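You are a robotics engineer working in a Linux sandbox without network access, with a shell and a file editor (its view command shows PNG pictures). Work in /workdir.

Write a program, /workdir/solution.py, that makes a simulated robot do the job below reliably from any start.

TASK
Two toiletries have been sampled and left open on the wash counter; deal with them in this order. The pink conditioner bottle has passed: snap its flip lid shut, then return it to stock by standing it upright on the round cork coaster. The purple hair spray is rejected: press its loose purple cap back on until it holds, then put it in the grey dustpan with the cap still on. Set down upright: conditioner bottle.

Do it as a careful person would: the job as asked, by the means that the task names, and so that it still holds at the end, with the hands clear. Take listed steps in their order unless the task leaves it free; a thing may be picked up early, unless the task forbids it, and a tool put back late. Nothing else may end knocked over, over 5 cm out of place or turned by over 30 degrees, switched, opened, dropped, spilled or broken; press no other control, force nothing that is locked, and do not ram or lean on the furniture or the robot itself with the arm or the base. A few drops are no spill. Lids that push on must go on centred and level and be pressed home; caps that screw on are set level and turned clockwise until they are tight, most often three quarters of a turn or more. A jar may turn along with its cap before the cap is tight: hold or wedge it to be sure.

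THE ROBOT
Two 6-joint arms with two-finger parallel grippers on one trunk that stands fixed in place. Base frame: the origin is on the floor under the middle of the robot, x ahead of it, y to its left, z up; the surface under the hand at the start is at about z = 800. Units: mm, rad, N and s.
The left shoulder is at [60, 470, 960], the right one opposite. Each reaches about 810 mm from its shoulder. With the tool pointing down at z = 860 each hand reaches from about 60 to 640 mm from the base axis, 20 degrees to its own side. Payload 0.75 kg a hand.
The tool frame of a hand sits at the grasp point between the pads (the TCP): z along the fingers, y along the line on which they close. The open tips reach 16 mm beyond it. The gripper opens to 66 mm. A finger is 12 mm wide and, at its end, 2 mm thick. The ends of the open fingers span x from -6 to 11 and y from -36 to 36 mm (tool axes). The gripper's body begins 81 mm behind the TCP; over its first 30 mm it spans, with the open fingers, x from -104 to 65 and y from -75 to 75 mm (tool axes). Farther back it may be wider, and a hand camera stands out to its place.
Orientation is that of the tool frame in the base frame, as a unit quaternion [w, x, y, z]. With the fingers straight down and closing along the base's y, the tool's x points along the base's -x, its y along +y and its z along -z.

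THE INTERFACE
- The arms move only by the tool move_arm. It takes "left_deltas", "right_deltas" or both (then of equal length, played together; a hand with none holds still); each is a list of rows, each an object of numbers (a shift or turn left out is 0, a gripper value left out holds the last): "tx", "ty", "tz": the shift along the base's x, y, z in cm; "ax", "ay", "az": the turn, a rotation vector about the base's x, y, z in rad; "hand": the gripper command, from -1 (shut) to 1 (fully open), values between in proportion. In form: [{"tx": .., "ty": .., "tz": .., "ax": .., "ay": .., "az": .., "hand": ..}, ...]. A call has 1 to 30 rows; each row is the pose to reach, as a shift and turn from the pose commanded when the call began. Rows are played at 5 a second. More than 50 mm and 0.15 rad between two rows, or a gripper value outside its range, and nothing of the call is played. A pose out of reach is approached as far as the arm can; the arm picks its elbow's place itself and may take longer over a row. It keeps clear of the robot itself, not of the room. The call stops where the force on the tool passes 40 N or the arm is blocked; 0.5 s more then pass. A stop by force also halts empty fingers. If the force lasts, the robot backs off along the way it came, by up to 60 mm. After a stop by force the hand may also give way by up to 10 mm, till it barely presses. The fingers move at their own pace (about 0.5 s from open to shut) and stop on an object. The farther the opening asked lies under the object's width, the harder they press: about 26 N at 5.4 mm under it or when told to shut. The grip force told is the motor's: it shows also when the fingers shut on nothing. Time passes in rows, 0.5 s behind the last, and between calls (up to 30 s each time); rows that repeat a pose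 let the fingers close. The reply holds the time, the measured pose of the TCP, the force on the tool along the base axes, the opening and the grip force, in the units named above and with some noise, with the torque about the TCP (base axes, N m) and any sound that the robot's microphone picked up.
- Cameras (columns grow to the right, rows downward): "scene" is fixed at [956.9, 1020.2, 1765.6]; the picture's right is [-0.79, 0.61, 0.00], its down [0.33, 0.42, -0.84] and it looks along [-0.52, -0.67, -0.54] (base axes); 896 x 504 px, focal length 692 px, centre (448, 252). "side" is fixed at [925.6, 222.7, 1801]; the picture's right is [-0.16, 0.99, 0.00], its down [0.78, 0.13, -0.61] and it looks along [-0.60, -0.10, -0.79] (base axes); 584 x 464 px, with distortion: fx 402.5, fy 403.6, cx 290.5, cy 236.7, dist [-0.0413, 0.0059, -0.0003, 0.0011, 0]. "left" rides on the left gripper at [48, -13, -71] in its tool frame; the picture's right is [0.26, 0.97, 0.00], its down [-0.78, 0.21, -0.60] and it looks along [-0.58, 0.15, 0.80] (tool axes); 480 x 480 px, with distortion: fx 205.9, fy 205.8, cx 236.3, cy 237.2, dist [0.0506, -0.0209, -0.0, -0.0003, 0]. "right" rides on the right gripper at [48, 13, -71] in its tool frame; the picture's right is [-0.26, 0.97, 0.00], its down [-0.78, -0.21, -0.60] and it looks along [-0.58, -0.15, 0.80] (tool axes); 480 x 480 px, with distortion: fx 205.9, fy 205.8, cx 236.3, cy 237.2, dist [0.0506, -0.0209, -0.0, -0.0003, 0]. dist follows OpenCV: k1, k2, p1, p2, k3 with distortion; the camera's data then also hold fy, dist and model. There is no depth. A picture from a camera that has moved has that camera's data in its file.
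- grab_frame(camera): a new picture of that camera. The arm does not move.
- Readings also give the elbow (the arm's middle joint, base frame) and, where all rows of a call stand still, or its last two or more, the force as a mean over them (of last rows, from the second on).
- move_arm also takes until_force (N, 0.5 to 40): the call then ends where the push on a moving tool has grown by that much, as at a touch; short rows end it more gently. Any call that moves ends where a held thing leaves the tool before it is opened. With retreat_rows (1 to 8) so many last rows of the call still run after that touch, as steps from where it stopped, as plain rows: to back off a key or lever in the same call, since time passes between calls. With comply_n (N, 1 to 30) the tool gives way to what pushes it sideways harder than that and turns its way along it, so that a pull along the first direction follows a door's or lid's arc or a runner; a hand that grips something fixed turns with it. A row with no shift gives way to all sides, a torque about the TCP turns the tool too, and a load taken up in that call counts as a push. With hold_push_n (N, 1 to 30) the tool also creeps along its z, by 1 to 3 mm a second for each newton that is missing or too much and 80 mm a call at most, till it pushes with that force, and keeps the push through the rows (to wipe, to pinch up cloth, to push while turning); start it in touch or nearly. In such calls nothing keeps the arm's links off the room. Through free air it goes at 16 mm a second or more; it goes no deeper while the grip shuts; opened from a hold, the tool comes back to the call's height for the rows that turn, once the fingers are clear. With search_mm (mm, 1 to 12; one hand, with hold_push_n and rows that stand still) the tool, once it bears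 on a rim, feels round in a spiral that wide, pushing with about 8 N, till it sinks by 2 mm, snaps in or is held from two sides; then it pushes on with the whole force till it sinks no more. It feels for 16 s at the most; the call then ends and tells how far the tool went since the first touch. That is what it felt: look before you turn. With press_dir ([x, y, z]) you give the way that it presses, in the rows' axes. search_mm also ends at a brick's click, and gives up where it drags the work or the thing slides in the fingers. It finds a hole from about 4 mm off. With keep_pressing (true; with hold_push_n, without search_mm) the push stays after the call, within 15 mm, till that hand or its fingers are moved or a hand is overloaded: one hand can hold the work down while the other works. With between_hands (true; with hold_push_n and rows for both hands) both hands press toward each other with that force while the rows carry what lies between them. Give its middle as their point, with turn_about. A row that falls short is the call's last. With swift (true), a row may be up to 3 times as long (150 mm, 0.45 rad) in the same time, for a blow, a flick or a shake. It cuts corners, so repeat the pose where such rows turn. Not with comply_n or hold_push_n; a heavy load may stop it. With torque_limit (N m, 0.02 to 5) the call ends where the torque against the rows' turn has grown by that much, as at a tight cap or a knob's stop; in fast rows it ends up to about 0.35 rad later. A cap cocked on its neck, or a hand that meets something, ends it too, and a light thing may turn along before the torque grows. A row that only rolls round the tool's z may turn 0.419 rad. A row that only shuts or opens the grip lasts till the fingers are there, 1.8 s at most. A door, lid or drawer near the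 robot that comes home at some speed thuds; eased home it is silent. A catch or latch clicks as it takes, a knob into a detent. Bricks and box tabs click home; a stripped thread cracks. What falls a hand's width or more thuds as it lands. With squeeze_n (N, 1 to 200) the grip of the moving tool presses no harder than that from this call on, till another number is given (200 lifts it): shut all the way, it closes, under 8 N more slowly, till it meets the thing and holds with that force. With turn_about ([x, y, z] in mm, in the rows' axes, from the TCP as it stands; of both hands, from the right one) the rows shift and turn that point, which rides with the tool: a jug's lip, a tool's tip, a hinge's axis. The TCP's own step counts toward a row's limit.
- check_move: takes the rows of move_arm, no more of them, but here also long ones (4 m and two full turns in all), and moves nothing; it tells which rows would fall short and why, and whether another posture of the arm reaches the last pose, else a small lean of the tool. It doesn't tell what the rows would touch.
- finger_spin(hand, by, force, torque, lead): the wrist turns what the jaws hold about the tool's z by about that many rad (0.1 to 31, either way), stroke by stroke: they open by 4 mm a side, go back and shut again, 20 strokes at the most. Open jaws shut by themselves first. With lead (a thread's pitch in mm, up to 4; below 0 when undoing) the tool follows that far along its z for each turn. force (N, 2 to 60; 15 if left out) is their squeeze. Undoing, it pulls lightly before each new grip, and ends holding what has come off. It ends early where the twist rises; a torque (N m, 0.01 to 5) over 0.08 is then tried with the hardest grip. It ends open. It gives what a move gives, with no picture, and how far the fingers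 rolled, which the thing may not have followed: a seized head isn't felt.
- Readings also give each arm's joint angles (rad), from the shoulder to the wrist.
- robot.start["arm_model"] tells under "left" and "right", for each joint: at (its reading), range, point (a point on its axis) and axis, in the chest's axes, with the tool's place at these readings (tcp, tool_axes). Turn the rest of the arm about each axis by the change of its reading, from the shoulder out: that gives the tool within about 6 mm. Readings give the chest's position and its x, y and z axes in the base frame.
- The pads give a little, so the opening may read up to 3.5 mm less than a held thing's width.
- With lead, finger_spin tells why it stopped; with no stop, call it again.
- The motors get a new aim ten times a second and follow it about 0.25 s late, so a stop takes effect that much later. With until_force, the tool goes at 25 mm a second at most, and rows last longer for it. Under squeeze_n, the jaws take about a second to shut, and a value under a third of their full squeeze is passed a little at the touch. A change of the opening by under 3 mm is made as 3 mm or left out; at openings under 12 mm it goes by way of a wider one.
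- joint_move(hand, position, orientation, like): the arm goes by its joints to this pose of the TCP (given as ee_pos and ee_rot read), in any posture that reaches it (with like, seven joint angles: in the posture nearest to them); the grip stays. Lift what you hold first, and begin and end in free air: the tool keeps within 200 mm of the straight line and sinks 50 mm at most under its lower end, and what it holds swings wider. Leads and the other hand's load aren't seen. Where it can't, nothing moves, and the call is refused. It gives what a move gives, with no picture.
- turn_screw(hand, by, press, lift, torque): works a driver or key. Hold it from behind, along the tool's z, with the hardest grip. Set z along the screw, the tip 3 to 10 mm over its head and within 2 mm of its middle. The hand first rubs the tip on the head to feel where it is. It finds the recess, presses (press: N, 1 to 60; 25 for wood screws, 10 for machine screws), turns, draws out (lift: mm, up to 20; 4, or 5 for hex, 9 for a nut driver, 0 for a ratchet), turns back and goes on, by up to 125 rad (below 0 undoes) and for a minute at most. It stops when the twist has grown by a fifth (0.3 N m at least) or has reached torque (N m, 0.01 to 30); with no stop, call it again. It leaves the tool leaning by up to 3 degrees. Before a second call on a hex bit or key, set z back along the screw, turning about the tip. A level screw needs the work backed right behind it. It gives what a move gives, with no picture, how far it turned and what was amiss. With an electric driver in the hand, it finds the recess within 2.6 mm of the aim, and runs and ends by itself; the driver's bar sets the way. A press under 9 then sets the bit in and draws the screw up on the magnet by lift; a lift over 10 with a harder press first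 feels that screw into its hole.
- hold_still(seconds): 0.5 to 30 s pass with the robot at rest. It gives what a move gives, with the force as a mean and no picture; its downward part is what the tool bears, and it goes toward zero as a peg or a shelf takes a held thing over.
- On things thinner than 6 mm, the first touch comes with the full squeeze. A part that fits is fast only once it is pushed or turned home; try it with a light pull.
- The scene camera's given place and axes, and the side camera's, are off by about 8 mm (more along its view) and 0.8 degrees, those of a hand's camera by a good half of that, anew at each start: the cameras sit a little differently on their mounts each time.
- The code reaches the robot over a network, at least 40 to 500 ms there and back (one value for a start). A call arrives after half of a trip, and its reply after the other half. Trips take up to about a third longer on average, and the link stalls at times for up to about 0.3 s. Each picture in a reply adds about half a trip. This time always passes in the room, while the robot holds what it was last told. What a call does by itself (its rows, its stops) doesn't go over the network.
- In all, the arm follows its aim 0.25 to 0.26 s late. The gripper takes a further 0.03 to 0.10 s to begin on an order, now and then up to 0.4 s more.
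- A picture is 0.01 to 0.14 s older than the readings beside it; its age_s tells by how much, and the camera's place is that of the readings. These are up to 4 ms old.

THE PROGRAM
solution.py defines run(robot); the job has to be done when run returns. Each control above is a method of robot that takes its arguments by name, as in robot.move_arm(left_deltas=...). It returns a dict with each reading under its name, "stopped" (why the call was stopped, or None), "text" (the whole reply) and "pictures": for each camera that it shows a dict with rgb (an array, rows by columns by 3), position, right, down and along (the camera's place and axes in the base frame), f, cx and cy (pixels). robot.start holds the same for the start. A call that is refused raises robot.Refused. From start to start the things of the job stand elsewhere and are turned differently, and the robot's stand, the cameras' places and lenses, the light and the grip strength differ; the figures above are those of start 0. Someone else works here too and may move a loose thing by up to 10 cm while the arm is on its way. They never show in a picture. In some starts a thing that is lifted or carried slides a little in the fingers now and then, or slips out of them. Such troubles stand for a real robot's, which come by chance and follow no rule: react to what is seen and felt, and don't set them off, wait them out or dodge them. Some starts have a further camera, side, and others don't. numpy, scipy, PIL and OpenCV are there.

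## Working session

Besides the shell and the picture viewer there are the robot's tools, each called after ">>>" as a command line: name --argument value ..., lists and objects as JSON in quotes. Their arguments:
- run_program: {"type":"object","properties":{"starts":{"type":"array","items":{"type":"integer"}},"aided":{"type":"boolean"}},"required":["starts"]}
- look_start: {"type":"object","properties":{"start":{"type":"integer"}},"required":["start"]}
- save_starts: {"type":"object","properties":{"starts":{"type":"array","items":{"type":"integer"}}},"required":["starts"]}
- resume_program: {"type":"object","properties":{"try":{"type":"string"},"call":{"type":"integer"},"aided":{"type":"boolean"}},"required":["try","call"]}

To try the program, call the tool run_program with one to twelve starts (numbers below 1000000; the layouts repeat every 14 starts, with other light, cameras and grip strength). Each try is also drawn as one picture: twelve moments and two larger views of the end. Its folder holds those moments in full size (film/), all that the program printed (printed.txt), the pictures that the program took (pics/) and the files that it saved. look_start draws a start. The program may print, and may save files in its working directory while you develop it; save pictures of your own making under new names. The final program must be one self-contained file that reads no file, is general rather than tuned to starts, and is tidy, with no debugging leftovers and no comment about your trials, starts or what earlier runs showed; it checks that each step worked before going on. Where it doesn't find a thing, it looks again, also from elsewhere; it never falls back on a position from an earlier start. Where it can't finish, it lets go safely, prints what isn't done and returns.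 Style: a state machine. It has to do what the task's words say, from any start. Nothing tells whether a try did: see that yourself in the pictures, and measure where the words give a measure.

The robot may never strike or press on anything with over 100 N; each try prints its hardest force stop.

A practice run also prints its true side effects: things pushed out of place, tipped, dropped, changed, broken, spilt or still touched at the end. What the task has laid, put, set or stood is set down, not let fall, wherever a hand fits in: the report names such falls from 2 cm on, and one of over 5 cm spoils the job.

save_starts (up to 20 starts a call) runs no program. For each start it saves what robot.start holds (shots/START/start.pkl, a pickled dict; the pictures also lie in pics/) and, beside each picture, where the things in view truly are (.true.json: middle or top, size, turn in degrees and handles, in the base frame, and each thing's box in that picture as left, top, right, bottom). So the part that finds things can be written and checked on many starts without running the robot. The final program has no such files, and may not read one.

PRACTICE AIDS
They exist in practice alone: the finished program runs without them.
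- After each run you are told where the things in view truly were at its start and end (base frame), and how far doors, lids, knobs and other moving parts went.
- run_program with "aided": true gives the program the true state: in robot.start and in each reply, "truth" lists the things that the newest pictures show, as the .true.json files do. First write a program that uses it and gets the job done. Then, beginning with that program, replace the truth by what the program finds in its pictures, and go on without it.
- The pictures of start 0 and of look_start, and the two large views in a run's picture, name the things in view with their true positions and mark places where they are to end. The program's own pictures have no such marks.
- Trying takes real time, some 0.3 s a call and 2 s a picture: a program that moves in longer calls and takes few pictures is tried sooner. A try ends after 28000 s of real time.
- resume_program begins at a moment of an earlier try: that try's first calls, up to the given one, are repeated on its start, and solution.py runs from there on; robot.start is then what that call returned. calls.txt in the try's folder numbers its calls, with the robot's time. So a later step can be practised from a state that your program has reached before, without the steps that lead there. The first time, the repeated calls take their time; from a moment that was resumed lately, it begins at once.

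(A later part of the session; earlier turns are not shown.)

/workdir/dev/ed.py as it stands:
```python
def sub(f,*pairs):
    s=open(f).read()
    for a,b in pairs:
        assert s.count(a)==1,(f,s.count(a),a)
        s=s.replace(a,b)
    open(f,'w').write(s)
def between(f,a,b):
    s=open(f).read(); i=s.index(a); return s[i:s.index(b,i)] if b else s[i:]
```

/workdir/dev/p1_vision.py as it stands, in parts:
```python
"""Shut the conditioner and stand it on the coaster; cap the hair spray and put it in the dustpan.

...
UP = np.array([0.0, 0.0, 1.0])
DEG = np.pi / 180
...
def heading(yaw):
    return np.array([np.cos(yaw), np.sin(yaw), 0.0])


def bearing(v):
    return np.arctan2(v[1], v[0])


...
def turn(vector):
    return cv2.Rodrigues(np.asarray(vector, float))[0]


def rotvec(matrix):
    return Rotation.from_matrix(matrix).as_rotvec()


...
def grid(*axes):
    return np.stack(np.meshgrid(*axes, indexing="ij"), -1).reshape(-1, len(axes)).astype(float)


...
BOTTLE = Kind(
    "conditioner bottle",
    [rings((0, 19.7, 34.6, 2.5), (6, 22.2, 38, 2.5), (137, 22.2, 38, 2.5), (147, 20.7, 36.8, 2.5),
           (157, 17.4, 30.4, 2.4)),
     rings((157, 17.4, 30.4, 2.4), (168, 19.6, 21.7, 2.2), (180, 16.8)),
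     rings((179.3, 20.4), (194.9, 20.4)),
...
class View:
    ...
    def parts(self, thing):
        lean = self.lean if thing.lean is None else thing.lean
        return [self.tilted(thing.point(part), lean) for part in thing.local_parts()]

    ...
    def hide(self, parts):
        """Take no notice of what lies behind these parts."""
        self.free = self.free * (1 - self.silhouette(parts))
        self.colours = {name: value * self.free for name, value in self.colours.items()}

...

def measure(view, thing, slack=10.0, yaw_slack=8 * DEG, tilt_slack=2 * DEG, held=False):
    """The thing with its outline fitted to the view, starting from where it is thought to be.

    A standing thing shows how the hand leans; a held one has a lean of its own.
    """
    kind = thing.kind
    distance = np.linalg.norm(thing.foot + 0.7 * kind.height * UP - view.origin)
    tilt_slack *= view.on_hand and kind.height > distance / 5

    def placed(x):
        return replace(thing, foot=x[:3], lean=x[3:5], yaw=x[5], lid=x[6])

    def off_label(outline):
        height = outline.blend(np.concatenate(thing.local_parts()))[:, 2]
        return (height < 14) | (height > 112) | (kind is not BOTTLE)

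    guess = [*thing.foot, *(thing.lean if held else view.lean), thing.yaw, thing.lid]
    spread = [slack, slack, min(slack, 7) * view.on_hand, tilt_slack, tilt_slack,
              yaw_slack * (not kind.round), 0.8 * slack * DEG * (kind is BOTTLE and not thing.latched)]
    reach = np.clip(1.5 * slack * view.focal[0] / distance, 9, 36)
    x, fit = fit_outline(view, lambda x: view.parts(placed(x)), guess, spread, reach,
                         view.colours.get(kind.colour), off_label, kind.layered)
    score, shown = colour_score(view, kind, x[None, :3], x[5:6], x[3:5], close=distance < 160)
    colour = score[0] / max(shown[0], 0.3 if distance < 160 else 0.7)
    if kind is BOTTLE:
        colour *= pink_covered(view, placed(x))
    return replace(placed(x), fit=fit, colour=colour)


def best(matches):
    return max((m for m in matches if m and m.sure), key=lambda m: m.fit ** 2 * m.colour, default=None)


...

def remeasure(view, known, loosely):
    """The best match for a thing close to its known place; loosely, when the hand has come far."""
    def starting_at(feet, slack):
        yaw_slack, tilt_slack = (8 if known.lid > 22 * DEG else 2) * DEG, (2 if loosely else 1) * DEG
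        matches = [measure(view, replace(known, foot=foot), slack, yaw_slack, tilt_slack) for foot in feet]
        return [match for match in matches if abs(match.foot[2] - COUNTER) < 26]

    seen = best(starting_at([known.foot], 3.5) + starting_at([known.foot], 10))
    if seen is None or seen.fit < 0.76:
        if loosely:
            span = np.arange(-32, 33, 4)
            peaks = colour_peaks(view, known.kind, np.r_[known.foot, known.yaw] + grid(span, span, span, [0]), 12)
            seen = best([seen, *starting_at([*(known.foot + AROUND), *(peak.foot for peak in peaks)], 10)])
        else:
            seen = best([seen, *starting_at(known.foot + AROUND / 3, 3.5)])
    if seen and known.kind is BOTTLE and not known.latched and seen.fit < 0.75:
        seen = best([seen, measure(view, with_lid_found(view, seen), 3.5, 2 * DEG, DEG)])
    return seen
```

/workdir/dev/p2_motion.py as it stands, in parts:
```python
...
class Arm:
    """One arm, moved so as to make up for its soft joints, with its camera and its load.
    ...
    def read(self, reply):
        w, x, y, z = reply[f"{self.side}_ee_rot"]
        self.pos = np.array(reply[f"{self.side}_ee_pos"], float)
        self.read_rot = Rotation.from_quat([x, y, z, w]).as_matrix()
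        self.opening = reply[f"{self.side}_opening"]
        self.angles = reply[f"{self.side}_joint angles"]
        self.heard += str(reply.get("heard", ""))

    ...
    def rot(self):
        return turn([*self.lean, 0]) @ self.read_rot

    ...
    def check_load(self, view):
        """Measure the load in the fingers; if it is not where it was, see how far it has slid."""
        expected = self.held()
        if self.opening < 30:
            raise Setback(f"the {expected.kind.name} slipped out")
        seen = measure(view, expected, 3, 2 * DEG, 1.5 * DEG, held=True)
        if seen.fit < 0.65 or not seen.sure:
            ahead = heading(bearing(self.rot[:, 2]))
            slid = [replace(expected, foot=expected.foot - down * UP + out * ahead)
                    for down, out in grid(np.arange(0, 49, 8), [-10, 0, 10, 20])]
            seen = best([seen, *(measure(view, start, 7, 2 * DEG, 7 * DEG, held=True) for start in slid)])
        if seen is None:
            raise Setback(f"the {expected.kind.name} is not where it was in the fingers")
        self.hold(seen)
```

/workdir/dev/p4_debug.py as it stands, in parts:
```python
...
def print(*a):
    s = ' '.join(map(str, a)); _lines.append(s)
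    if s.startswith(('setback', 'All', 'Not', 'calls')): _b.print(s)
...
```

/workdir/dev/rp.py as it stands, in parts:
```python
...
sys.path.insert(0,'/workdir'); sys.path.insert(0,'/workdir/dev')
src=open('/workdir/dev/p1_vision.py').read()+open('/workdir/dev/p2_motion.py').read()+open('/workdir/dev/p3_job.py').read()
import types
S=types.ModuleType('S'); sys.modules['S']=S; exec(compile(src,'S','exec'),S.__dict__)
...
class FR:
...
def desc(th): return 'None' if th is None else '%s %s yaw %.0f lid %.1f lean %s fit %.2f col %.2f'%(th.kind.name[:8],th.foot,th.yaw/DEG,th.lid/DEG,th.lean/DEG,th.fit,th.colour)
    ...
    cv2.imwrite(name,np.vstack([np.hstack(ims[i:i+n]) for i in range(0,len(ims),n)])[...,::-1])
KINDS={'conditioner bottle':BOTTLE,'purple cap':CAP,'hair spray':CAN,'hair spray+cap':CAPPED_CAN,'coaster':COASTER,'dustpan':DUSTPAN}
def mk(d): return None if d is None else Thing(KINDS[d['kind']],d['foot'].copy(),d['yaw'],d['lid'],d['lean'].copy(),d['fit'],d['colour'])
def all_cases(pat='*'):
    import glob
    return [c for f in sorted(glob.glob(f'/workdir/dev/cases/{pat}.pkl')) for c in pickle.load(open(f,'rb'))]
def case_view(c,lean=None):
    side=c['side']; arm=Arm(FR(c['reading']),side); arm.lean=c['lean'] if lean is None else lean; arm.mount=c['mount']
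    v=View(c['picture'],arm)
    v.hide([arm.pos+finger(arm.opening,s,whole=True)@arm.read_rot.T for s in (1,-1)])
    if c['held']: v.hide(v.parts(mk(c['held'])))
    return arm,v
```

View /workdir/dev/s.png

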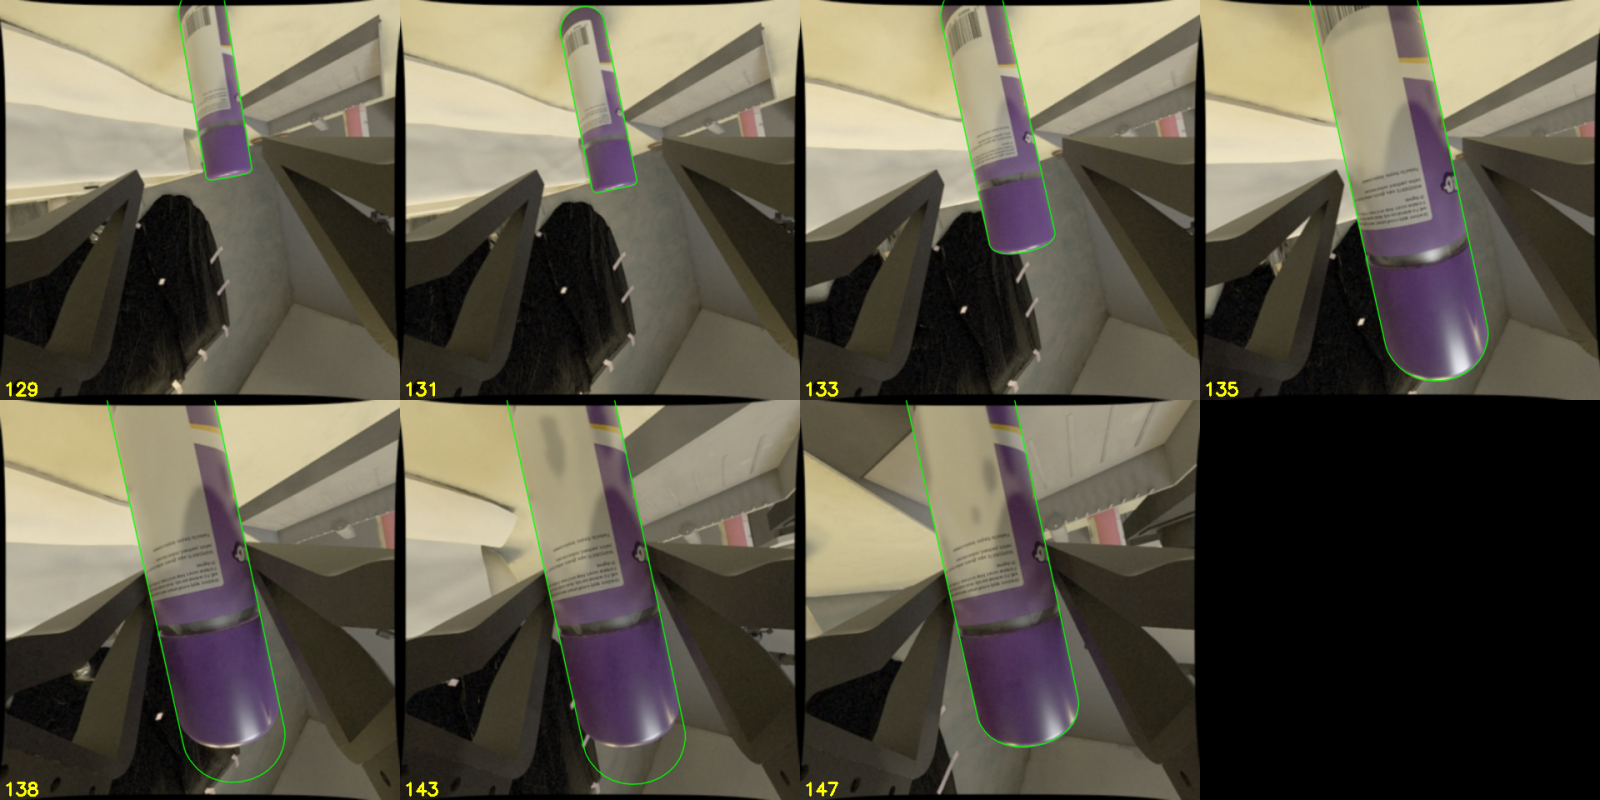

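```bash
cd /workdir/dev; cat > t30.py <<'E'
from rp import *
import inspect
src=open('p1_vision.py').read()
a=src.index('def measure('); b=src.index('def best(')
exec(src[a:b].replace('def measure(','def measure2(').replace('kind.height > distance / 5','True'),S.__dict__)
E={0:[],1:[]}
for c in all_cases('01[5678]*'):
    if c['got']['kind']=='dustpan' and c['true']:
        arm,v=case_view(c)
        for o in c['others'].values():
            o=mk(o)
            if o.kind.height>100: v.hide(v.parts(replace(o,lean=None)))
        m=measure(v,mk(c['got'])); m2=S.measure2(v,m); v.lean=m2.lean; m2=S.measure2(v,replace(m2,foot=np.r_[m2.foot[:2],800]))
        E[0].append(np.r_[m.foot-c['true']['foot'],m.fit,c['side']=='right']); E[1].append(np.r_[m2.foot-c['true']['foot'],m2.fit,c['side']=='right'])
np.set_printoptions(precision=2)
for k in E:
  for sd in (0,1):
    e=np.array(E[k]); e=e[e[:,4]==sd]; print(k,sd,len(e),'mean',e.mean(0),'std',e.std(0),'max',np.hypot(e[:,0],e[:,1]).max())
# lean carry-over models
R={'base':[],'swing':[],'tool':[],'yaw':[],'zero':[]}
import itertools
for key,grp in itertools.groupby([c for c in all_cases('01[678]*') if c['what']=='see' and c['got']['fit']>.74 and c['got']['kind'] in('conditioner bottle','hair spray','hair spray+cap')],lambda c:(c['run'],c['side'])):
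    grp=list(grp)
    for p,q in zip(grp,grp[1:]):
        A=Arm(FR(p['reading']),p['side']); B=Arm(FR(q['reading']),p['side'])
        if np.linalg.norm(rotvec(A.read_rot@B.read_rot.T))<25*DEG: continue
        l=np.r_[p['got']['lean'],0]; t=q['got']['lean']
        R['base'].append(l[:2]-t); R['zero'].append(-t)
        R['swing'].append((turn((B.angles[0]-A.angles[0])*UP)@l)[:2]-t)
        R['tool'].append((B.read_rot@A.read_rot.T@l)[:2]-t)
        R['yaw'].append((turn((bearing(B.read_rot[:,1])-bearing(A.read_rot[:,1]))*UP)@l)[:2]-t)
for k,v in R.items(): print(k,len(v),np.sqrt((np.array(v)**2).sum(1).mean())/DEG)
E
python3 t30.py
```

```text
0 0 29 mean [ 0.5   0.39 -0.33  0.72  0.  ] std [8.23 7.83 5.45 0.06 0.  ] max 24.853332733017925
0 1 65 mean [-0.05  2.6  -1.02  0.75  1.  ] std [10.03  9.47  6.52  0.03  0.  ] max 34.950220443678106
1 0 29 mean [ 0.7   2.59 -3.41  0.75  0.  ] std [7.04 6.74 3.27 0.06 0.  ] max 25.743365857302418
1 1 65 mean [ 0.25  2.56 -1.11  0.76  1.  ] std [6.8  5.38 2.75 0.03 0.  ] max 19.48177271697598
base 185 1.8923316091316869
swing 185 2.0564413175131095
tool 185 2.4471760937391838
yaw 185 2.6248604453739017
zero 185 2.827815506807426
```

```bash
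cd /workdir/dev; python3 - <<'E'
from ed import *
sub('p1_vision.py',("kind.height > distance / 5","max(kind.height, kind.radius) > distance / 5"),
("def remeasure(",'''def remeasure_load(view, expected, ahead):
    """The best match for a held thing, which may have slid down in the fingers or toward their tips."""
    def starting_at(downs, outs, slack, tilt_slack):
        feet = [expected.foot - down * UP + out * ahead for down, out in grid(downs, outs)]
        return [measure(view, replace(expected, foot=foot), slack, 2 * DEG, tilt_slack, held=True) for foot in feet]

    seen = best(starting_at([0], [0], 3, 1.5 * DEG))
    slid = best(starting_at(np.arange(6, 37, 6), [0], 4, 2 * DEG))
    if seen is None or slid and slid.fit > seen.fit + 0.04:
        seen = best([seen, slid])
    if seen is None or seen.fit < 0.62:
        seen = best([seen, *starting_at(np.arange(0, 49, 8), [-10, 0, 10, 20], 7, 7 * DEG)])
    return seen


def remeasure('''))
sub('p2_motion.py',(between('p2_motion.py','        seen = measure(view, expected, 3','        if seen is None:\n            raise'),'''        seen = remeasure_load(view, expected, heading(bearing(self.rot[:, 2])))
'''))
E
cat > t31.py <<'E'
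from rp import *
import time,sys
from collections import defaultdict
from multiprocessing import Pool
cv2.setNumThreads(1)
def one(c):
    arm,v=case_view(c); g=mk(c['got']); out=[]
    if g.kind is BOTTLE: g=replace(g,lid=0,latched=True)
    ah=heading(bearing(arm.rot[:,2])); t=time.time(); r=remeasure_load(v,g,ah); t=time.time()-t
    if r is None or np.linalg.norm(r.foot-g.foot)>4: print(c['run'],c['n'],desc(g),'->',desc(r),c['true']['foot'])
    for up in (9,16,27):
        s=r and remeasure_load(v,replace(r,foot=r.foot+up*UP),ah)
        out.append((g.kind.name,up,np.inf if s is None else np.linalg.norm(s.foot-r.foot),t,r.fit if r else 0))
    return out
C=[c for c in all_cases(sys.argv[1] if len(sys.argv)>1 else '01[3678]*') if c['what']=='held']
with Pool(2) as p: O=[o for oo in p.map(one,C) for o in oo]
R=defaultdict(list)
for o in O: R[o[:2]].append(o[2:])
for k,v in sorted(R.items()): v=np.array(v); print(k,len(v),'missed',(v[:,0]>5).sum(),'t %.2f'%v[:,1].mean(),'fit',np.percentile(v[:,2],[0,10,50])*100)
E
python3 t31.py | cut -c1-230
```

```text
018_start105 138 hair spr [ 360.3 -339.5  815.1] yaw -0 lid 0.0 lean [ 2.2 -1.4] fit 0.68 col 0.80 -> hair spr [ 360.2 -339.6  801.8] yaw -0 lid 0.0 lean [ 2.1 -1.2] fit 0.81 col 0.95 [ 370. -344.  809.]
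('conditioner bottle', 9) 99 missed 0 t 0.32 fit [52.9 58.1 65.9]
('conditioner bottle', 16) 99 missed 0 t 0.32 fit [52.9 58.1 65.9]
('conditioner bottle', 27) 99 missed 0 t 0.32 fit [52.9 58.1 65.9]
('hair spray', 9) 77 missed 0 t 0.06 fit [72.2 74.5 78.9]
('hair spray', 16) 77 missed 0 t 0.06 fit [72.2 74.5 78.9]
('hair spray', 27) 77 missed 0 t 0.06 fit [72.2 74.5 78.9]
('purple cap', 9) 134 missed 0 t 0.06 fit [65.9 74.  77.6]
('purple cap', 16) 134 missed 0 t 0.06 fit [65.9 74.  77.6]
('purple cap', 27) 134 missed 0 t 0.06 fit [65.9 74.  77.6]
```

```bash
cd /workdir; ls; ls runs | tail -20; cat dev/build.sh; wc -l dev/p*.py
```

```text
dev
pics
runs
shots
solution.py
start0
016_start2
016_start3
016_start4
016_start5
016_start6
016_start7
017_start10
017_start11
017_start12
017_start13
017_start8
017_start9
018_start100
018_start101
018_start102
018_start103
018_start104
018_start105
018_start106
018_start107
#!/bin/bash
cd /workdir
if [ "$1" = final ]; then cat dev/p1_vision.py dev/p2_motion.py dev/p3_job.py > solution.py; else cat dev/p1_vision.py dev/p2_motion.py dev/p3_job.py dev/p4_debug.py > solution.py; fi
python3 -c "import ast,sys; ast.parse(open('solution.py').read()); import solution" && wc -l solution.py; rm -rf __pycache__
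python3 dev/lint.py
  483 dev/p1_old.py
  543 dev/p1_vision.py
  244 dev/p2_motion.py
  513 dev/p3_job.py
   96 dev/p4_debug.py
 1879 total
```

```bash
cd /workdir; cat dev/p1_vision.py
```

```text
"""Shut the conditioner and stand it on the coaster; cap the hair spray and put it in the dustpan.

Things are found by their colours and then measured by fitting their outlines to the pictures.
Lengths are in mm and angles in rad, in the robot's base frame.
"""
from collections import Counter
from dataclasses import dataclass, replace

import cv2
import numpy as np
from scipy.spatial.transform import Rotation

COUNTER = 800.0
WORK_AREA = ((200, 720), (-620, 520))
UP = np.array([0.0, 0.0, 1.0])
DEG = np.pi / 180


# ---------------------------------------------------------------- geometry

def unit(v):
    return np.asarray(v, float) / np.linalg.norm(v)


def heading(yaw):
    return np.array([np.cos(yaw), np.sin(yaw), 0.0])


def bearing(v):
    return np.arctan2(v[1], v[0])


def apart(a, b):
    """Distance between two points, seen from above."""
    return np.hypot(a[0] - b[0], a[1] - b[1])


def turn(vector):
    return cv2.Rodrigues(np.asarray(vector, float))[0]


def rotvec(matrix):
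    return Rotation.from_matrix(matrix).as_rotvec()


def righting(axis):
    """The rotation vector that stands an axis upright."""
    across = np.cross(axis, UP)
    return across * np.arccos(np.clip(axis[2], -1, 1)) / max(np.linalg.norm(across), 1e-9)


def tool(yaw, pitch):
    """Orientation of a hand that points along yaw, raised by pitch from straight down."""
    return Rotation.from_euler("ZY", [yaw, np.pi - pitch]).as_matrix()


def ramp(x, low, high):
    return np.clip((x - low) / (high - low), 0, 1)


def grid(*axes):
    return np.stack(np.meshgrid(*axes, indexing="ij"), -1).reshape(-1, len(axes)).astype(float)


AROUND = np.r_[grid([-11, 11], [-11, 11], [-11, 11]), 22 * np.eye(3), -22 * np.eye(3)]


# ---------------------------------------------------------------- shapes
# A shape is a list of convex parts, each an array of points, standing on z = 0.

def rings(*levels):
    """Convex part through the rings (z, radius) or (z, half depth, half width, squareness)."""
    angle = np.linspace(0, 2 * np.pi, 40, endpoint=False)
    circle = np.c_[np.cos(angle), np.sin(angle)]
    points = []
    for z, *size in levels:
        depth, width, power = size if len(size) == 3 else (size[0], size[0], 2)
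        ring = np.sign(circle) * np.abs(circle) ** (2 / power) * [depth, width]
        points.append(np.c_[ring, np.full(len(ring), z)])
    return np.concatenate(points)


def finger(opening, side, whole=False):
    """One finger in the tool frame: its tapering end, or all of it."""
    points = [grid([-1.9, 7.8], [0, 2], [16.5]), grid([-16.8, 16.4], [4, 19.5], [-25])]
    if whole:
        points.append(grid([-20, 24], [2, 45], [-55]))
    return (np.concatenate(points) + [0, opening / 2, 0]) * [1, side, 1]


@dataclass(frozen=True, eq=False)
class Kind:
    """What a thing looks like. Each probe is (weight, colour, points that should show it)."""
    name: str
    parts: list
    colour: str
    probes: list
    radius: float
    height: float
    round: bool = True
    layered: bool = False
    least_fit: float = 0.58


HINGE = np.array([21.0, 0.0, 196.0])
FLIP_LID = rings((194.3, 20.4), (203.4, 20.4), (204.8, 19.2)) - HINGE
LID_MIDDLE = 3.6
CAP_SEAT = 122.5

BOTTLE = Kind(
    "conditioner bottle",
    [rings((0, 19.7, 34.6, 2.5), (6, 22.2, 38, 2.5), (137, 22.2, 38, 2.5), (147, 20.7, 36.8, 2.5),
           (157, 17.4, 30.4, 2.4)),
     rings((157, 17.4, 30.4, 2.4), (168, 19.6, 21.7, 2.2), (180, 16.8)),
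     rings((179.3, 20.4), (194.9, 20.4)),
     rings((194, 4.5), (200.2, 4.5))],
    "pink",
    [(0.8, "pink", grid([12], [-11, 0, 11], [135, 150, 165, 178, 190])),
     (0.2, "pink", grid([20], [-11, 0, 11], [6])),
     (-0.5, "pink", grid([0], [-50, 50], [20, 70, 120, 150, 175])),
     (-0.3, "pink", grid([50], [-12, 12], [-4]))],
    radius=38, height=205, round=False, least_fit=0.5)

CAP = Kind(
    "purple cap",
    [rings((0, 22.8), (39, 23), (41.1, 22.2), (43, 20))],
    "purple",
    [(1.0, "purple", np.r_[grid([18], [-13, 0, 13], [7, 21, 35]), grid([-12, 5], [-11, 11], [43])]),
     (-0.4, "purple", grid([0], [-33, 33], [10, 35])),
     (-0.7, "solid", np.r_[grid([36], [-12, 12], [-4]), grid([-32], [-12, 12], [51])])],
    radius=24, height=43)

CAN_BODY = rings((3, 22.6), (119, 22.6))
CAN_FRONT = grid([16], [-14, 0, 14], [10, 30, 50, 70, 90, 110])
CAN_PROBES = [(0.35, "solid", CAN_FRONT),
              (-1.0, "pink", CAN_FRONT),
              (0.35, "purplish", grid([19], [-12, 0, 12], [114])),
              (0.2, "purplish", grid([19], [-12, 0, 12], [8])),
              (-0.45, "solid", grid([0], [-33, 33], [25, 55, 85, 115])),
              (-0.15, "purple", grid([36], [-12, 12], [-4]))]

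CAN = Kind(
    "hair spray",
    [CAN_BODY, rings((119, 22.6), (122, 22.2), (131, 19.4), (138.5, 16.1), (142, 16.1)),
     rings((146, 6.8), (154, 6.8))],
    None,
    CAN_PROBES + [(0.2, "solid", grid([14], [-9, 0, 9], [130, 138])),
                  (-0.6, "purple", grid([-4, 6], [-7, 7], [140, 152]))],
    radius=24, height=154, layered=True)

CAPPED_CAN = Kind(
    "hair spray",
    [np.r_[CAN_BODY, CAP.parts[0] + CAP_SEAT * UP]],
    None,
    CAN_PROBES + [(0.5, "purple", grid([18], [-12, 0, 12], [132, 145, 158])),
                  (-0.3, "purple", grid([-32], [-12, 12], [174]))],
    radius=24, height=166)

COASTER = Kind(
    "coaster",
    [rings((0, 50), (6, 50))],
    "cork",
    [(1.0, "cork", rings((6, 41))[::2]), (-1.0, "cork", rings((3, 61))[::2])],
    radius=50, height=6, least_fit=0.45)

PAN_LIP, PAN_BACK, PAN_END, PAN_HALF_WIDTH = -133.5, 78.5, 208.5, 120.5
PAN_SHADOW = 15.0
DUSTPAN = Kind(
    "dustpan",
    [np.r_[grid([PAN_LIP, PAN_BACK + PAN_SHADOW], [-PAN_HALF_WIDTH, PAN_HALF_WIDTH], [0, 1.5]),
           grid([30, PAN_BACK], [-120, 120], [50.7])],
     np.r_[grid([PAN_BACK], [-10.5, 10.5], [41.5, 51]), grid([196], [-10.5, 10.5], [49, 58.5]),
           grid([PAN_END], [-4, 4], [54.5])]],
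    "solid",
    [(0.6, "grey", grid([-70, -35, 0, 30], [-80, -40, 0, 40, 80], [5])),
     (0.4, "dark", grid([-122, -103], [-100, -50, 0, 50, 100], [3])),
     (0.2, "solid", grid([120, 140, 160, 180], [0], [50])),
     (-0.4, "solid", np.r_[grid([-152], [-100, -50, 0, 50, 100], [0]), grid([-115], [-140, 140], [0])])],
    radius=120, height=64, round=False, least_fit=0.42)


@dataclass
class Thing:
    """A thing as last seen: the middle of its foot, its yaw and the angle of its flip lid.

    lean is the turn of the picture that makes it stand upright; fit and colour tell, from 0 to 1,
    how well its outline and its colours were matched. A latched lid is known to be shut.
    """
    kind: Kind
    foot: np.ndarray
    yaw: float = 0.0
    lid: float = 0.0
    lean: np.ndarray = None
    fit: float = 0.0
    colour: float = 0.0
    latched: bool = False

    @property
    def sure(self):
        return self.fit > self.kind.least_fit and self.colour > 0.35

    def point(self, local):
        return self.foot + np.asarray(local, float) @ turn(self.yaw * UP).T

    def local(self, point):
        return (point - self.foot) @ turn(self.yaw * UP)

    def lid_point(self, along, out, angle):
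        """A point so far along the flip lid from its hinge and so far out of it, at a lid angle."""
        return self.point(HINGE + turn([0, angle, 0]) @ [-along, 0, out])

    def local_parts(self):
        lid = [FLIP_LID @ turn([0, self.lid, 0]).T + HINGE] if self.kind is BOTTLE else []
        return self.kind.parts + lid


# ---------------------------------------------------------------- pictures

def lookup(image, pixels):
    """Values of an image at any array of pixel positions; zero outside it."""
    flat = pixels.reshape(len(pixels), -1, 2).astype(np.float32)
    blocks = [cv2.remap(image, flat[i:i + 30000], None, cv2.INTER_LINEAR) for i in range(0, len(flat), 30000)]
    return np.concatenate(blocks).reshape(pixels.shape[:-1] + image.shape[2:])


class View:
    """A picture freed of distortion, with maps of the colours that matter.

    For a hand's camera, arm supplies the true place of the camera on the hand and the lean by
    which the hand differs from its readings.
    """

    def __init__(self, picture, arm=None):
        self.focal = np.array([picture["f"], picture.get("fy", picture["f"])])
        self.centre = np.array([picture["cx"], picture["cy"]])
        self.axes = np.array([picture["right"], picture["down"], picture["along"]], float)
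        self.origin = np.array(picture["position"], float)
        rgb = np.asarray(picture["rgb"])[..., :3].astype(np.float32)
        free = np.ones(rgb.shape[:2], np.float32)
        if picture.get("dist") is not None:
            lens = np.r_[np.c_[np.diag(self.focal), self.centre], [[0, 0, 1]]]
            rgb, free = (cv2.undistort(a, lens, np.array(picture["dist"], float)) for a in (rgb, free))
        self.rgb = cv2.GaussianBlur(rgb, (0, 0), 0.7)
        self.free = (free > 0.99).astype(np.float32)
        self.on_hand, self.pivot, self.lean = arm is not None, self.origin, np.zeros(2)
        if arm:
            self.pivot, self.lean = arm.pos, arm.lean
            self.origin = self.origin + arm.read_rot @ arm.mount
        self.colours = self.classify()

    def project(self, points):
        seen = (points - self.origin) @ self.axes.T
        return seen[..., :2] / np.maximum(seen[..., 2:], 8.0) * self.focal + self.centre

    def tilted(self, points, lean):
        """Where points appear to lie for a hand that leans by so much more than it reads."""
        return self.pivot + (points - self.pivot) @ turn([lean[0], lean[1], 0])

    def parts(self, thing):
        lean = self.lean if thing.lean is None else thing.lean
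        return [self.tilted(thing.point(part), lean) for part in thing.local_parts()]

    def silhouette(self, parts):
        mask = np.zeros_like(self.free)
        for part in parts:
            cv2.fillConvexPoly(mask, cv2.convexHull(np.int32(self.project(part).round())), 1)
        return mask

    def hide(self, parts):
        """Take no notice of what lies behind these parts."""
        self.free = self.free * (1 - self.silhouette(parts))
        self.colours = {name: value * self.free for name, value in self.colours.items()}

    def classify(self):
        """Colour maps from 0 to 1, judged against the bare counter so that the light cancels."""
        log = np.log(self.rgb + 4)
        tone = np.dstack([log[..., 0] - log[..., 1], log[..., 2] - log[..., 1], log[..., 1]])
        pixels = self.project(grid(np.arange(240, 620, 8), np.arange(-500, 400, 8), [COUNTER]))
        samples = lookup(tone, pixels)[lookup(self.free, pixels) > 0.99]
        samples = samples[np.abs(samples[:, 0] + 0.27 * samples[:, 1]) < 0.22]
        if len(samples) < 200:
            samples = tone[::8, ::8].reshape(-1, 3)
        counter = np.median(samples[samples[:, 2] >= np.percentile(samples[:, 2], 75)], axis=0)
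        red, blue, light = np.moveaxis(tone - counter, 2, 0)
        tint = red + 0.27 * blue
        plain = ramp(tint, 0.12, 0.06)
        pink = ramp(tint, 0.2, 0.35) * ramp(blue - red - 0.22 * light, 0.35, 0.25) * ramp(blue, -0.1, 0.05)
        maps = {
            "pink": pink,
            "purple": ramp(tint, 0.07, 0.2) * ramp(blue - red, -0.06, 0.06) * (1 - pink),
            "cork": ramp(tint, 0.06, 0.12) * ramp(blue, -0.06, -0.15) * ramp(light, -1.0, -0.75),
            "grey": plain * ramp(light, -0.9, -0.7) * ramp(light, -0.1, -0.25) * ramp(blue, 0.0, 0.08),
            "dark": plain * ramp(light, -0.6, -0.85) * ramp(light, -1.9, -1.6),
            "solid": 1 - plain * ramp(light, -0.4, -0.17),
        }
        maps["purplish"] = cv2.dilate(ramp(tint, 0.05, 0.13) * ramp(blue - red, -0.05, 0.05), np.ones((3, 3)))
        return {name: (value * self.free).astype(np.float32) for name, value in maps.items()}


class Outline:
    """Points along the visible outline of a shape, with the picture's edges across them."""

    def __init__(self, view, parts, layered=False):
        pixels = view.project(np.concatenate(parts)).astype(np.float32)
        starts = np.cumsum([0] + [len(part) for part in parts])
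        hulls = [i + cv2.convexHull(pixels[i:j], returnPoints=False)[:, 0] for i, j in zip(starts, starts[1:])]
        a, b = np.concatenate(hulls), np.concatenate([np.roll(hull, -1) for hull in hulls])
        step = pixels[b] - pixels[a]
        length = np.linalg.norm(step, axis=1) + 1e-6
        normal = step[:, ::-1] * [1, -1] / length[:, None]
        length = np.minimum(length, 600)
        ends = np.cumsum(length)
        marks = np.arange(0, ends[-1], 2.0)
        edge = np.minimum(np.searchsorted(ends, marks), len(ends) - 1)
        share = ((ends[edge] - marks) / length[edge])[:, None]
        at = pixels[b[edge]] - share * step[edge]

        firsts = np.cumsum([0] + [len(hull) for hull in hulls[:-1]])
        beyond = (at + 0.7 * normal[edge]) @ normal.T - (pixels[a] * normal).sum(1)
        clear = np.maximum.reduceat(beyond, firsts, axis=1) > 0
        if layered:
            clear[:, 0] = True
        keep = clear.all(1)
        for offset in (3, -3):
            keep &= lookup(view.free, at + offset * normal[edge]) > 0.99
        keep = np.flatnonzero(keep)
        keep = keep[::1 + len(keep) // 240]
        self.view, self.at, self.share = view, at[keep], share[keep]
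        self.a, self.b, self.normal = a[edge[keep]], b[edge[keep]], normal[edge[keep]]

    def blend(self, values):
        """Values given at the shape's points, carried over to the points of the outline."""
        return values[self.a] * self.share + values[self.b] * (1 - self.share)

    def offsets(self, parts):
        """How far outward, in pixels, the outline's points lie when the shape has moved."""
        return ((self.blend(self.view.project(np.concatenate(parts))) - self.at) * self.normal).sum(1)

    def edges(self, reach, cue):
        """Place and strength of the edges within reach; cue marks what the inside looks like."""
        steps = np.arange(-reach - 3, reach + 4)
        pixels = self.at[:, None] + steps[:, None] * self.normal[:, None]
        along = 1.5 * self.normal[:, None, ::-1] * [1, -1]
        rgb = sum(lookup(self.view.rgb, pixels + k * along) for k in (-1, 0, 1)) / 3
        change = np.linalg.norm(rgb[:, 2:] - rgb[:, :-2], axis=2)
        before, here, after = change[:, 1:-3], change[:, 2:-2], change[:, 3:-1]
        contrast = here / (rgb[:, 3:-3].mean(2) + 25)
        strength = contrast ** 2 / (contrast ** 2 + 0.12 ** 2) * ((here > before) & (here >= after))
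        free = lookup(self.view.free, pixels)
        strength *= free[:, :-6] * free[:, 6:]
        if cue is not None:
            inside = lookup(cue, pixels)
            strength *= np.clip(0.2 + 1.5 * (inside[:, :-6] - inside[:, 6:]), 0.1, 1)
        peak = 0.5 * (before - after) / np.minimum(before - 2 * here + after, -1e-6)
        return steps[3:-3] + np.clip(peak, -0.5, 0.5), strength


def fit_outline(view, shape, guess, spread, reach, cue, usable, layered=False):
    """Adjust the parameters of shape(), known to within spread, until its outline lies on edges.

    Only the outline between usable points of the shape counts. Returns the parameters and the
    share of that outline which found an edge.
    """
    guess, spread = np.array(guess, float), np.array(spread, float)
    free = np.flatnonzero(spread)
    x = guess.copy()
    for blurs in ((reach / 3, reach / 4, reach / 6), (reach / 6, 3, 2.5), (2, 1.5, 1.2), (1.2, 1, 1)):
        outline = Outline(view, shape(x), layered)
        if len(outline.at) < 16:
            return x, 0.0
        where, strength = outline.edges(int(3 * blurs[0] + 3), cue)
        use = usable(outline)
        nudges = np.diag(spread / 100)[free]
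        slope = np.column_stack([100 * outline.offsets(shape(x + nudge)) for nudge in nudges])
        strain, move = (x - guess)[free] / spread[free], np.zeros(len(free))
        for blur in np.maximum(np.repeat(blurs, 3), 1):
            miss = where - (slope @ move)[:, None]
            pull = strength * np.exp(-0.5 * (miss / blur) ** 2)
            found = use * pull.sum(1) / (pull.sum(1) + 0.15)
            weighted = slope.T * found * 0.3 / blur ** 2
            miss = (pull * miss).sum(1) / (pull.sum(1) + 1e-9)
            move += np.linalg.solve(weighted @ slope + np.eye(len(free)), weighted @ miss - strain - move)
        x[free] += move * spread[free]
    return x, found.sum() / max(use.sum(), 16)


def find_mount(view, arm):
    """How far a hand's camera sits from where it is taken to be, judged by the fingertips."""
    fingers = [finger(arm.opening, side) for side in (1, -1)]
    dark = np.clip(1 - view.rgb.mean(2) / 100, 0, 1)

    def shape(shift):
        return [arm.pos + (part + arm.mount - shift) @ arm.read_rot.T for part in fingers]

    def near_tips(outline):
        return outline.blend(np.concatenate(fingers))[:, 2] > -15

    fits = [fit_outline(view, shape, guess, [4, 4, 4], 24, dark, near_tips)
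            for guess in grid([-4, 0, 4], [-4, 0, 4], [0])]
    return max(fits, key=lambda fit: fit[1])


def colour_score(view, kind, feet, yaws, lean, close=False):
    """How well the colours agree with a thing at each of these places, as far as it is in view.

    In a close view the fingers and their shadows surround the thing, so only its own colours count.
    """
    if kind is not DUSTPAN:
        yaws = np.arctan2(view.origin[1] - feet[:, 1], view.origin[0] - feet[:, 0])
    cos, sin = np.cos(yaws)[:, None], np.sin(yaws)[:, None]
    score, shown = np.zeros(len(feet)), np.zeros(len(feet))
    for weight, colour, points in kind.probes:
        if close and weight < 0:
            continue
        x, y, z = points.T
        spots = feet[:, None] + np.dstack([x * cos - y * sin, x * sin + y * cos, z + 0 * cos])
        pixels = view.project(view.tilted(spots, lean))
        score += weight * lookup(view.colours[colour], pixels).mean(1)
        shown += max(weight, 0) * lookup(view.free, pixels).mean(1)
    return score, shown


def pink_covered(view, bottle):
    """The share of the pink at and around a bottle's silhouette that lies inside it."""
    inside = view.silhouette(view.parts(bottle))
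    size = 1 + 2 * int(0.6 * np.sqrt(inside.sum()))
    around = cv2.blur(inside, (size, size)) > 1e-5
    pink = view.colours["pink"]
    return (pink * cv2.dilate(inside, np.ones((5, 5)))).sum() / (pink[around].sum() + 1)


def measure(view, thing, slack=10.0, yaw_slack=8 * DEG, tilt_slack=2 * DEG, held=False):
    """The thing with its outline fitted to the view, starting from where it is thought to be.

    A standing thing shows how the hand leans; a held one has a lean of its own.
    """
    kind = thing.kind
    distance = np.linalg.norm(thing.foot + 0.7 * kind.height * UP - view.origin)
    tilt_slack *= view.on_hand and max(kind.height, kind.radius) > distance / 5

    def placed(x):
        return replace(thing, foot=x[:3], lean=x[3:5], yaw=x[5], lid=x[6])

    def off_label(outline):
        height = outline.blend(np.concatenate(thing.local_parts()))[:, 2]
        return (height < 14) | (height > 112) | (kind is not BOTTLE)

    guess = [*thing.foot, *(thing.lean if held else view.lean), thing.yaw, thing.lid]
    spread = [slack, slack, min(slack, 7) * view.on_hand, tilt_slack, tilt_slack,
              yaw_slack * (not kind.round), 0.8 * slack * DEG * (kind is BOTTLE and not thing.latched)]
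    reach = np.clip(1.5 * slack * view.focal[0] / distance, 9, 36)
    x, fit = fit_outline(view, lambda x: view.parts(placed(x)), guess, spread, reach,
                         view.colours.get(kind.colour), off_label, kind.layered)
    score, shown = colour_score(view, kind, x[None, :3], x[5:6], x[3:5], close=distance < 160)
    colour = score[0] / max(shown[0], 0.3 if distance < 160 else 0.7)
    if kind is BOTTLE:
        colour *= pink_covered(view, placed(x))
    return replace(placed(x), fit=fit, colour=colour)


def best(matches):
    return max((m for m in matches if m and m.sure), key=lambda m: m.fit ** 2 * m.colour, default=None)


def with_lid_found(view, bottle):
    """The bottle with the hinge side and lid angle that best explain the pink around its top."""
    gain = (view.colours["pink"] - 0.4 * view.free) * (1 - view.silhouette(view.parts(bottle)[:-1]))
    options = [replace(bottle, yaw=bottle.yaw + spin, lid=lid)
               for spin, lid in grid([0, np.pi], np.arange(0, 151, 6) * DEG)]
    gains = np.array([(gain * view.silhouette(view.parts(option)[-1:])).sum() for option in options])
    return options[np.argmax(gains)]


def colour_peaks(view, kind, places, spacing):
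    """The few places (x, y, z, yaw), some way apart, at which the colours agree best with a thing."""
    if len(places) == 0:
        return
    score, shown = colour_score(view, kind, places[:, :3], places[:, 3], view.lean)
    scores = score / np.sqrt(np.maximum(shown, 0.3))
    least = max(0.2, 0.5 * scores.max())
    for _ in range(4):
        if scores.max() >= least:
            peak = places[np.argmax(scores)]
            scores[np.linalg.norm(places[:, :3] - peak[:3], axis=1) < spacing] = 0
            yield Thing(kind, peak[:3], peak[3])


def matches_at(view, guess):
    """Matches for a thing near a guess; a bottle may be turned any way and have its lid at any angle."""
    if guess.kind is BOTTLE:
        bodies = [measure(view, Thing(BOTTLE, guess.foot, yaw), yaw_slack=20 * DEG)
                  for yaw in np.arange(0, 180, 45) * DEG]
        bodies = sorted(bodies, key=lambda body: -body.fit)[:2]
        return [measure(view, with_lid_found(view, body), yaw_slack=10 * DEG) for body in bodies]
    if guess.kind is DUSTPAN:
        return [measure(view, replace(guess, yaw=guess.yaw + spin), 15) for spin in (-5 * DEG, 0, 5 * DEG)]
    return [measure(view, guess)]


def search(view, kind, near=None, within=160):
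    """The best match for a kind of thing standing on the counter, anywhere or near a point."""
    step = 12 if kind is DUSTPAN else 5
    yaws = np.arange(0, 360, 12) * DEG if kind is DUSTPAN else [0]
    places = grid(np.arange(*WORK_AREA[0], step), np.arange(*WORK_AREA[1], step), [COUNTER], yaws)
    if near is not None:
        places = places[apart(places.T, near) < within]
    match = best(match for peak in colour_peaks(view, kind, places, 25) for match in matches_at(view, peak))
    return match and best([match, *matches_at(view, replace(match, foot=np.r_[match.foot[:2], COUNTER]))])


def remeasure_load(view, expected, ahead):
    """The best match for a held thing, which may have slid down in the fingers or toward their tips."""
    def starting_at(downs, outs, slack, tilt_slack):
        feet = [expected.foot - down * UP + out * ahead for down, out in grid(downs, outs)]
        return [measure(view, replace(expected, foot=foot), slack, 2 * DEG, tilt_slack, held=True) for foot in feet]

    seen = best(starting_at([0], [0], 3, 1.5 * DEG))
    slid = best(starting_at(np.arange(6, 37, 6), [0], 4, 2 * DEG))
    if seen is None or slid and slid.fit > seen.fit + 0.04:
        seen = best([seen, slid])
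    if seen is None or seen.fit < 0.62:
        seen = best([seen, *starting_at(np.arange(0, 49, 8), [-10, 0, 10, 20], 7, 7 * DEG)])
    return seen


def remeasure(view, known, loosely):
    """The best match for a thing close to its known place; loosely, when the hand has come far."""
    def starting_at(feet, slack):
        yaw_slack, tilt_slack = (8 if known.lid > 22 * DEG else 2) * DEG, (2 if loosely else 1) * DEG
        matches = [measure(view, replace(known, foot=foot), slack, yaw_slack, tilt_slack) for foot in feet]
        return [match for match in matches if abs(match.foot[2] - COUNTER) < 26]

    seen = best(starting_at([known.foot], 3.5) + starting_at([known.foot], 10))
    if seen is None or seen.fit < 0.76:
        if loosely:
            span = np.arange(-32, 33, 4)
            peaks = colour_peaks(view, known.kind, np.r_[known.foot, known.yaw] + grid(span, span, span, [0]), 12)
            seen = best([seen, *starting_at([*(known.foot + AROUND), *(peak.foot for peak in peaks)], 10)])
        else:
            seen = best([seen, *starting_at(known.foot + AROUND / 3, 3.5)])
    if seen and known.kind is BOTTLE and not known.latched and seen.fit < 0.75:
        seen = best([seen, measure(view, with_lid_found(view, seen), 3.5, 2 * DEG, DEG)])
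    return seen
```

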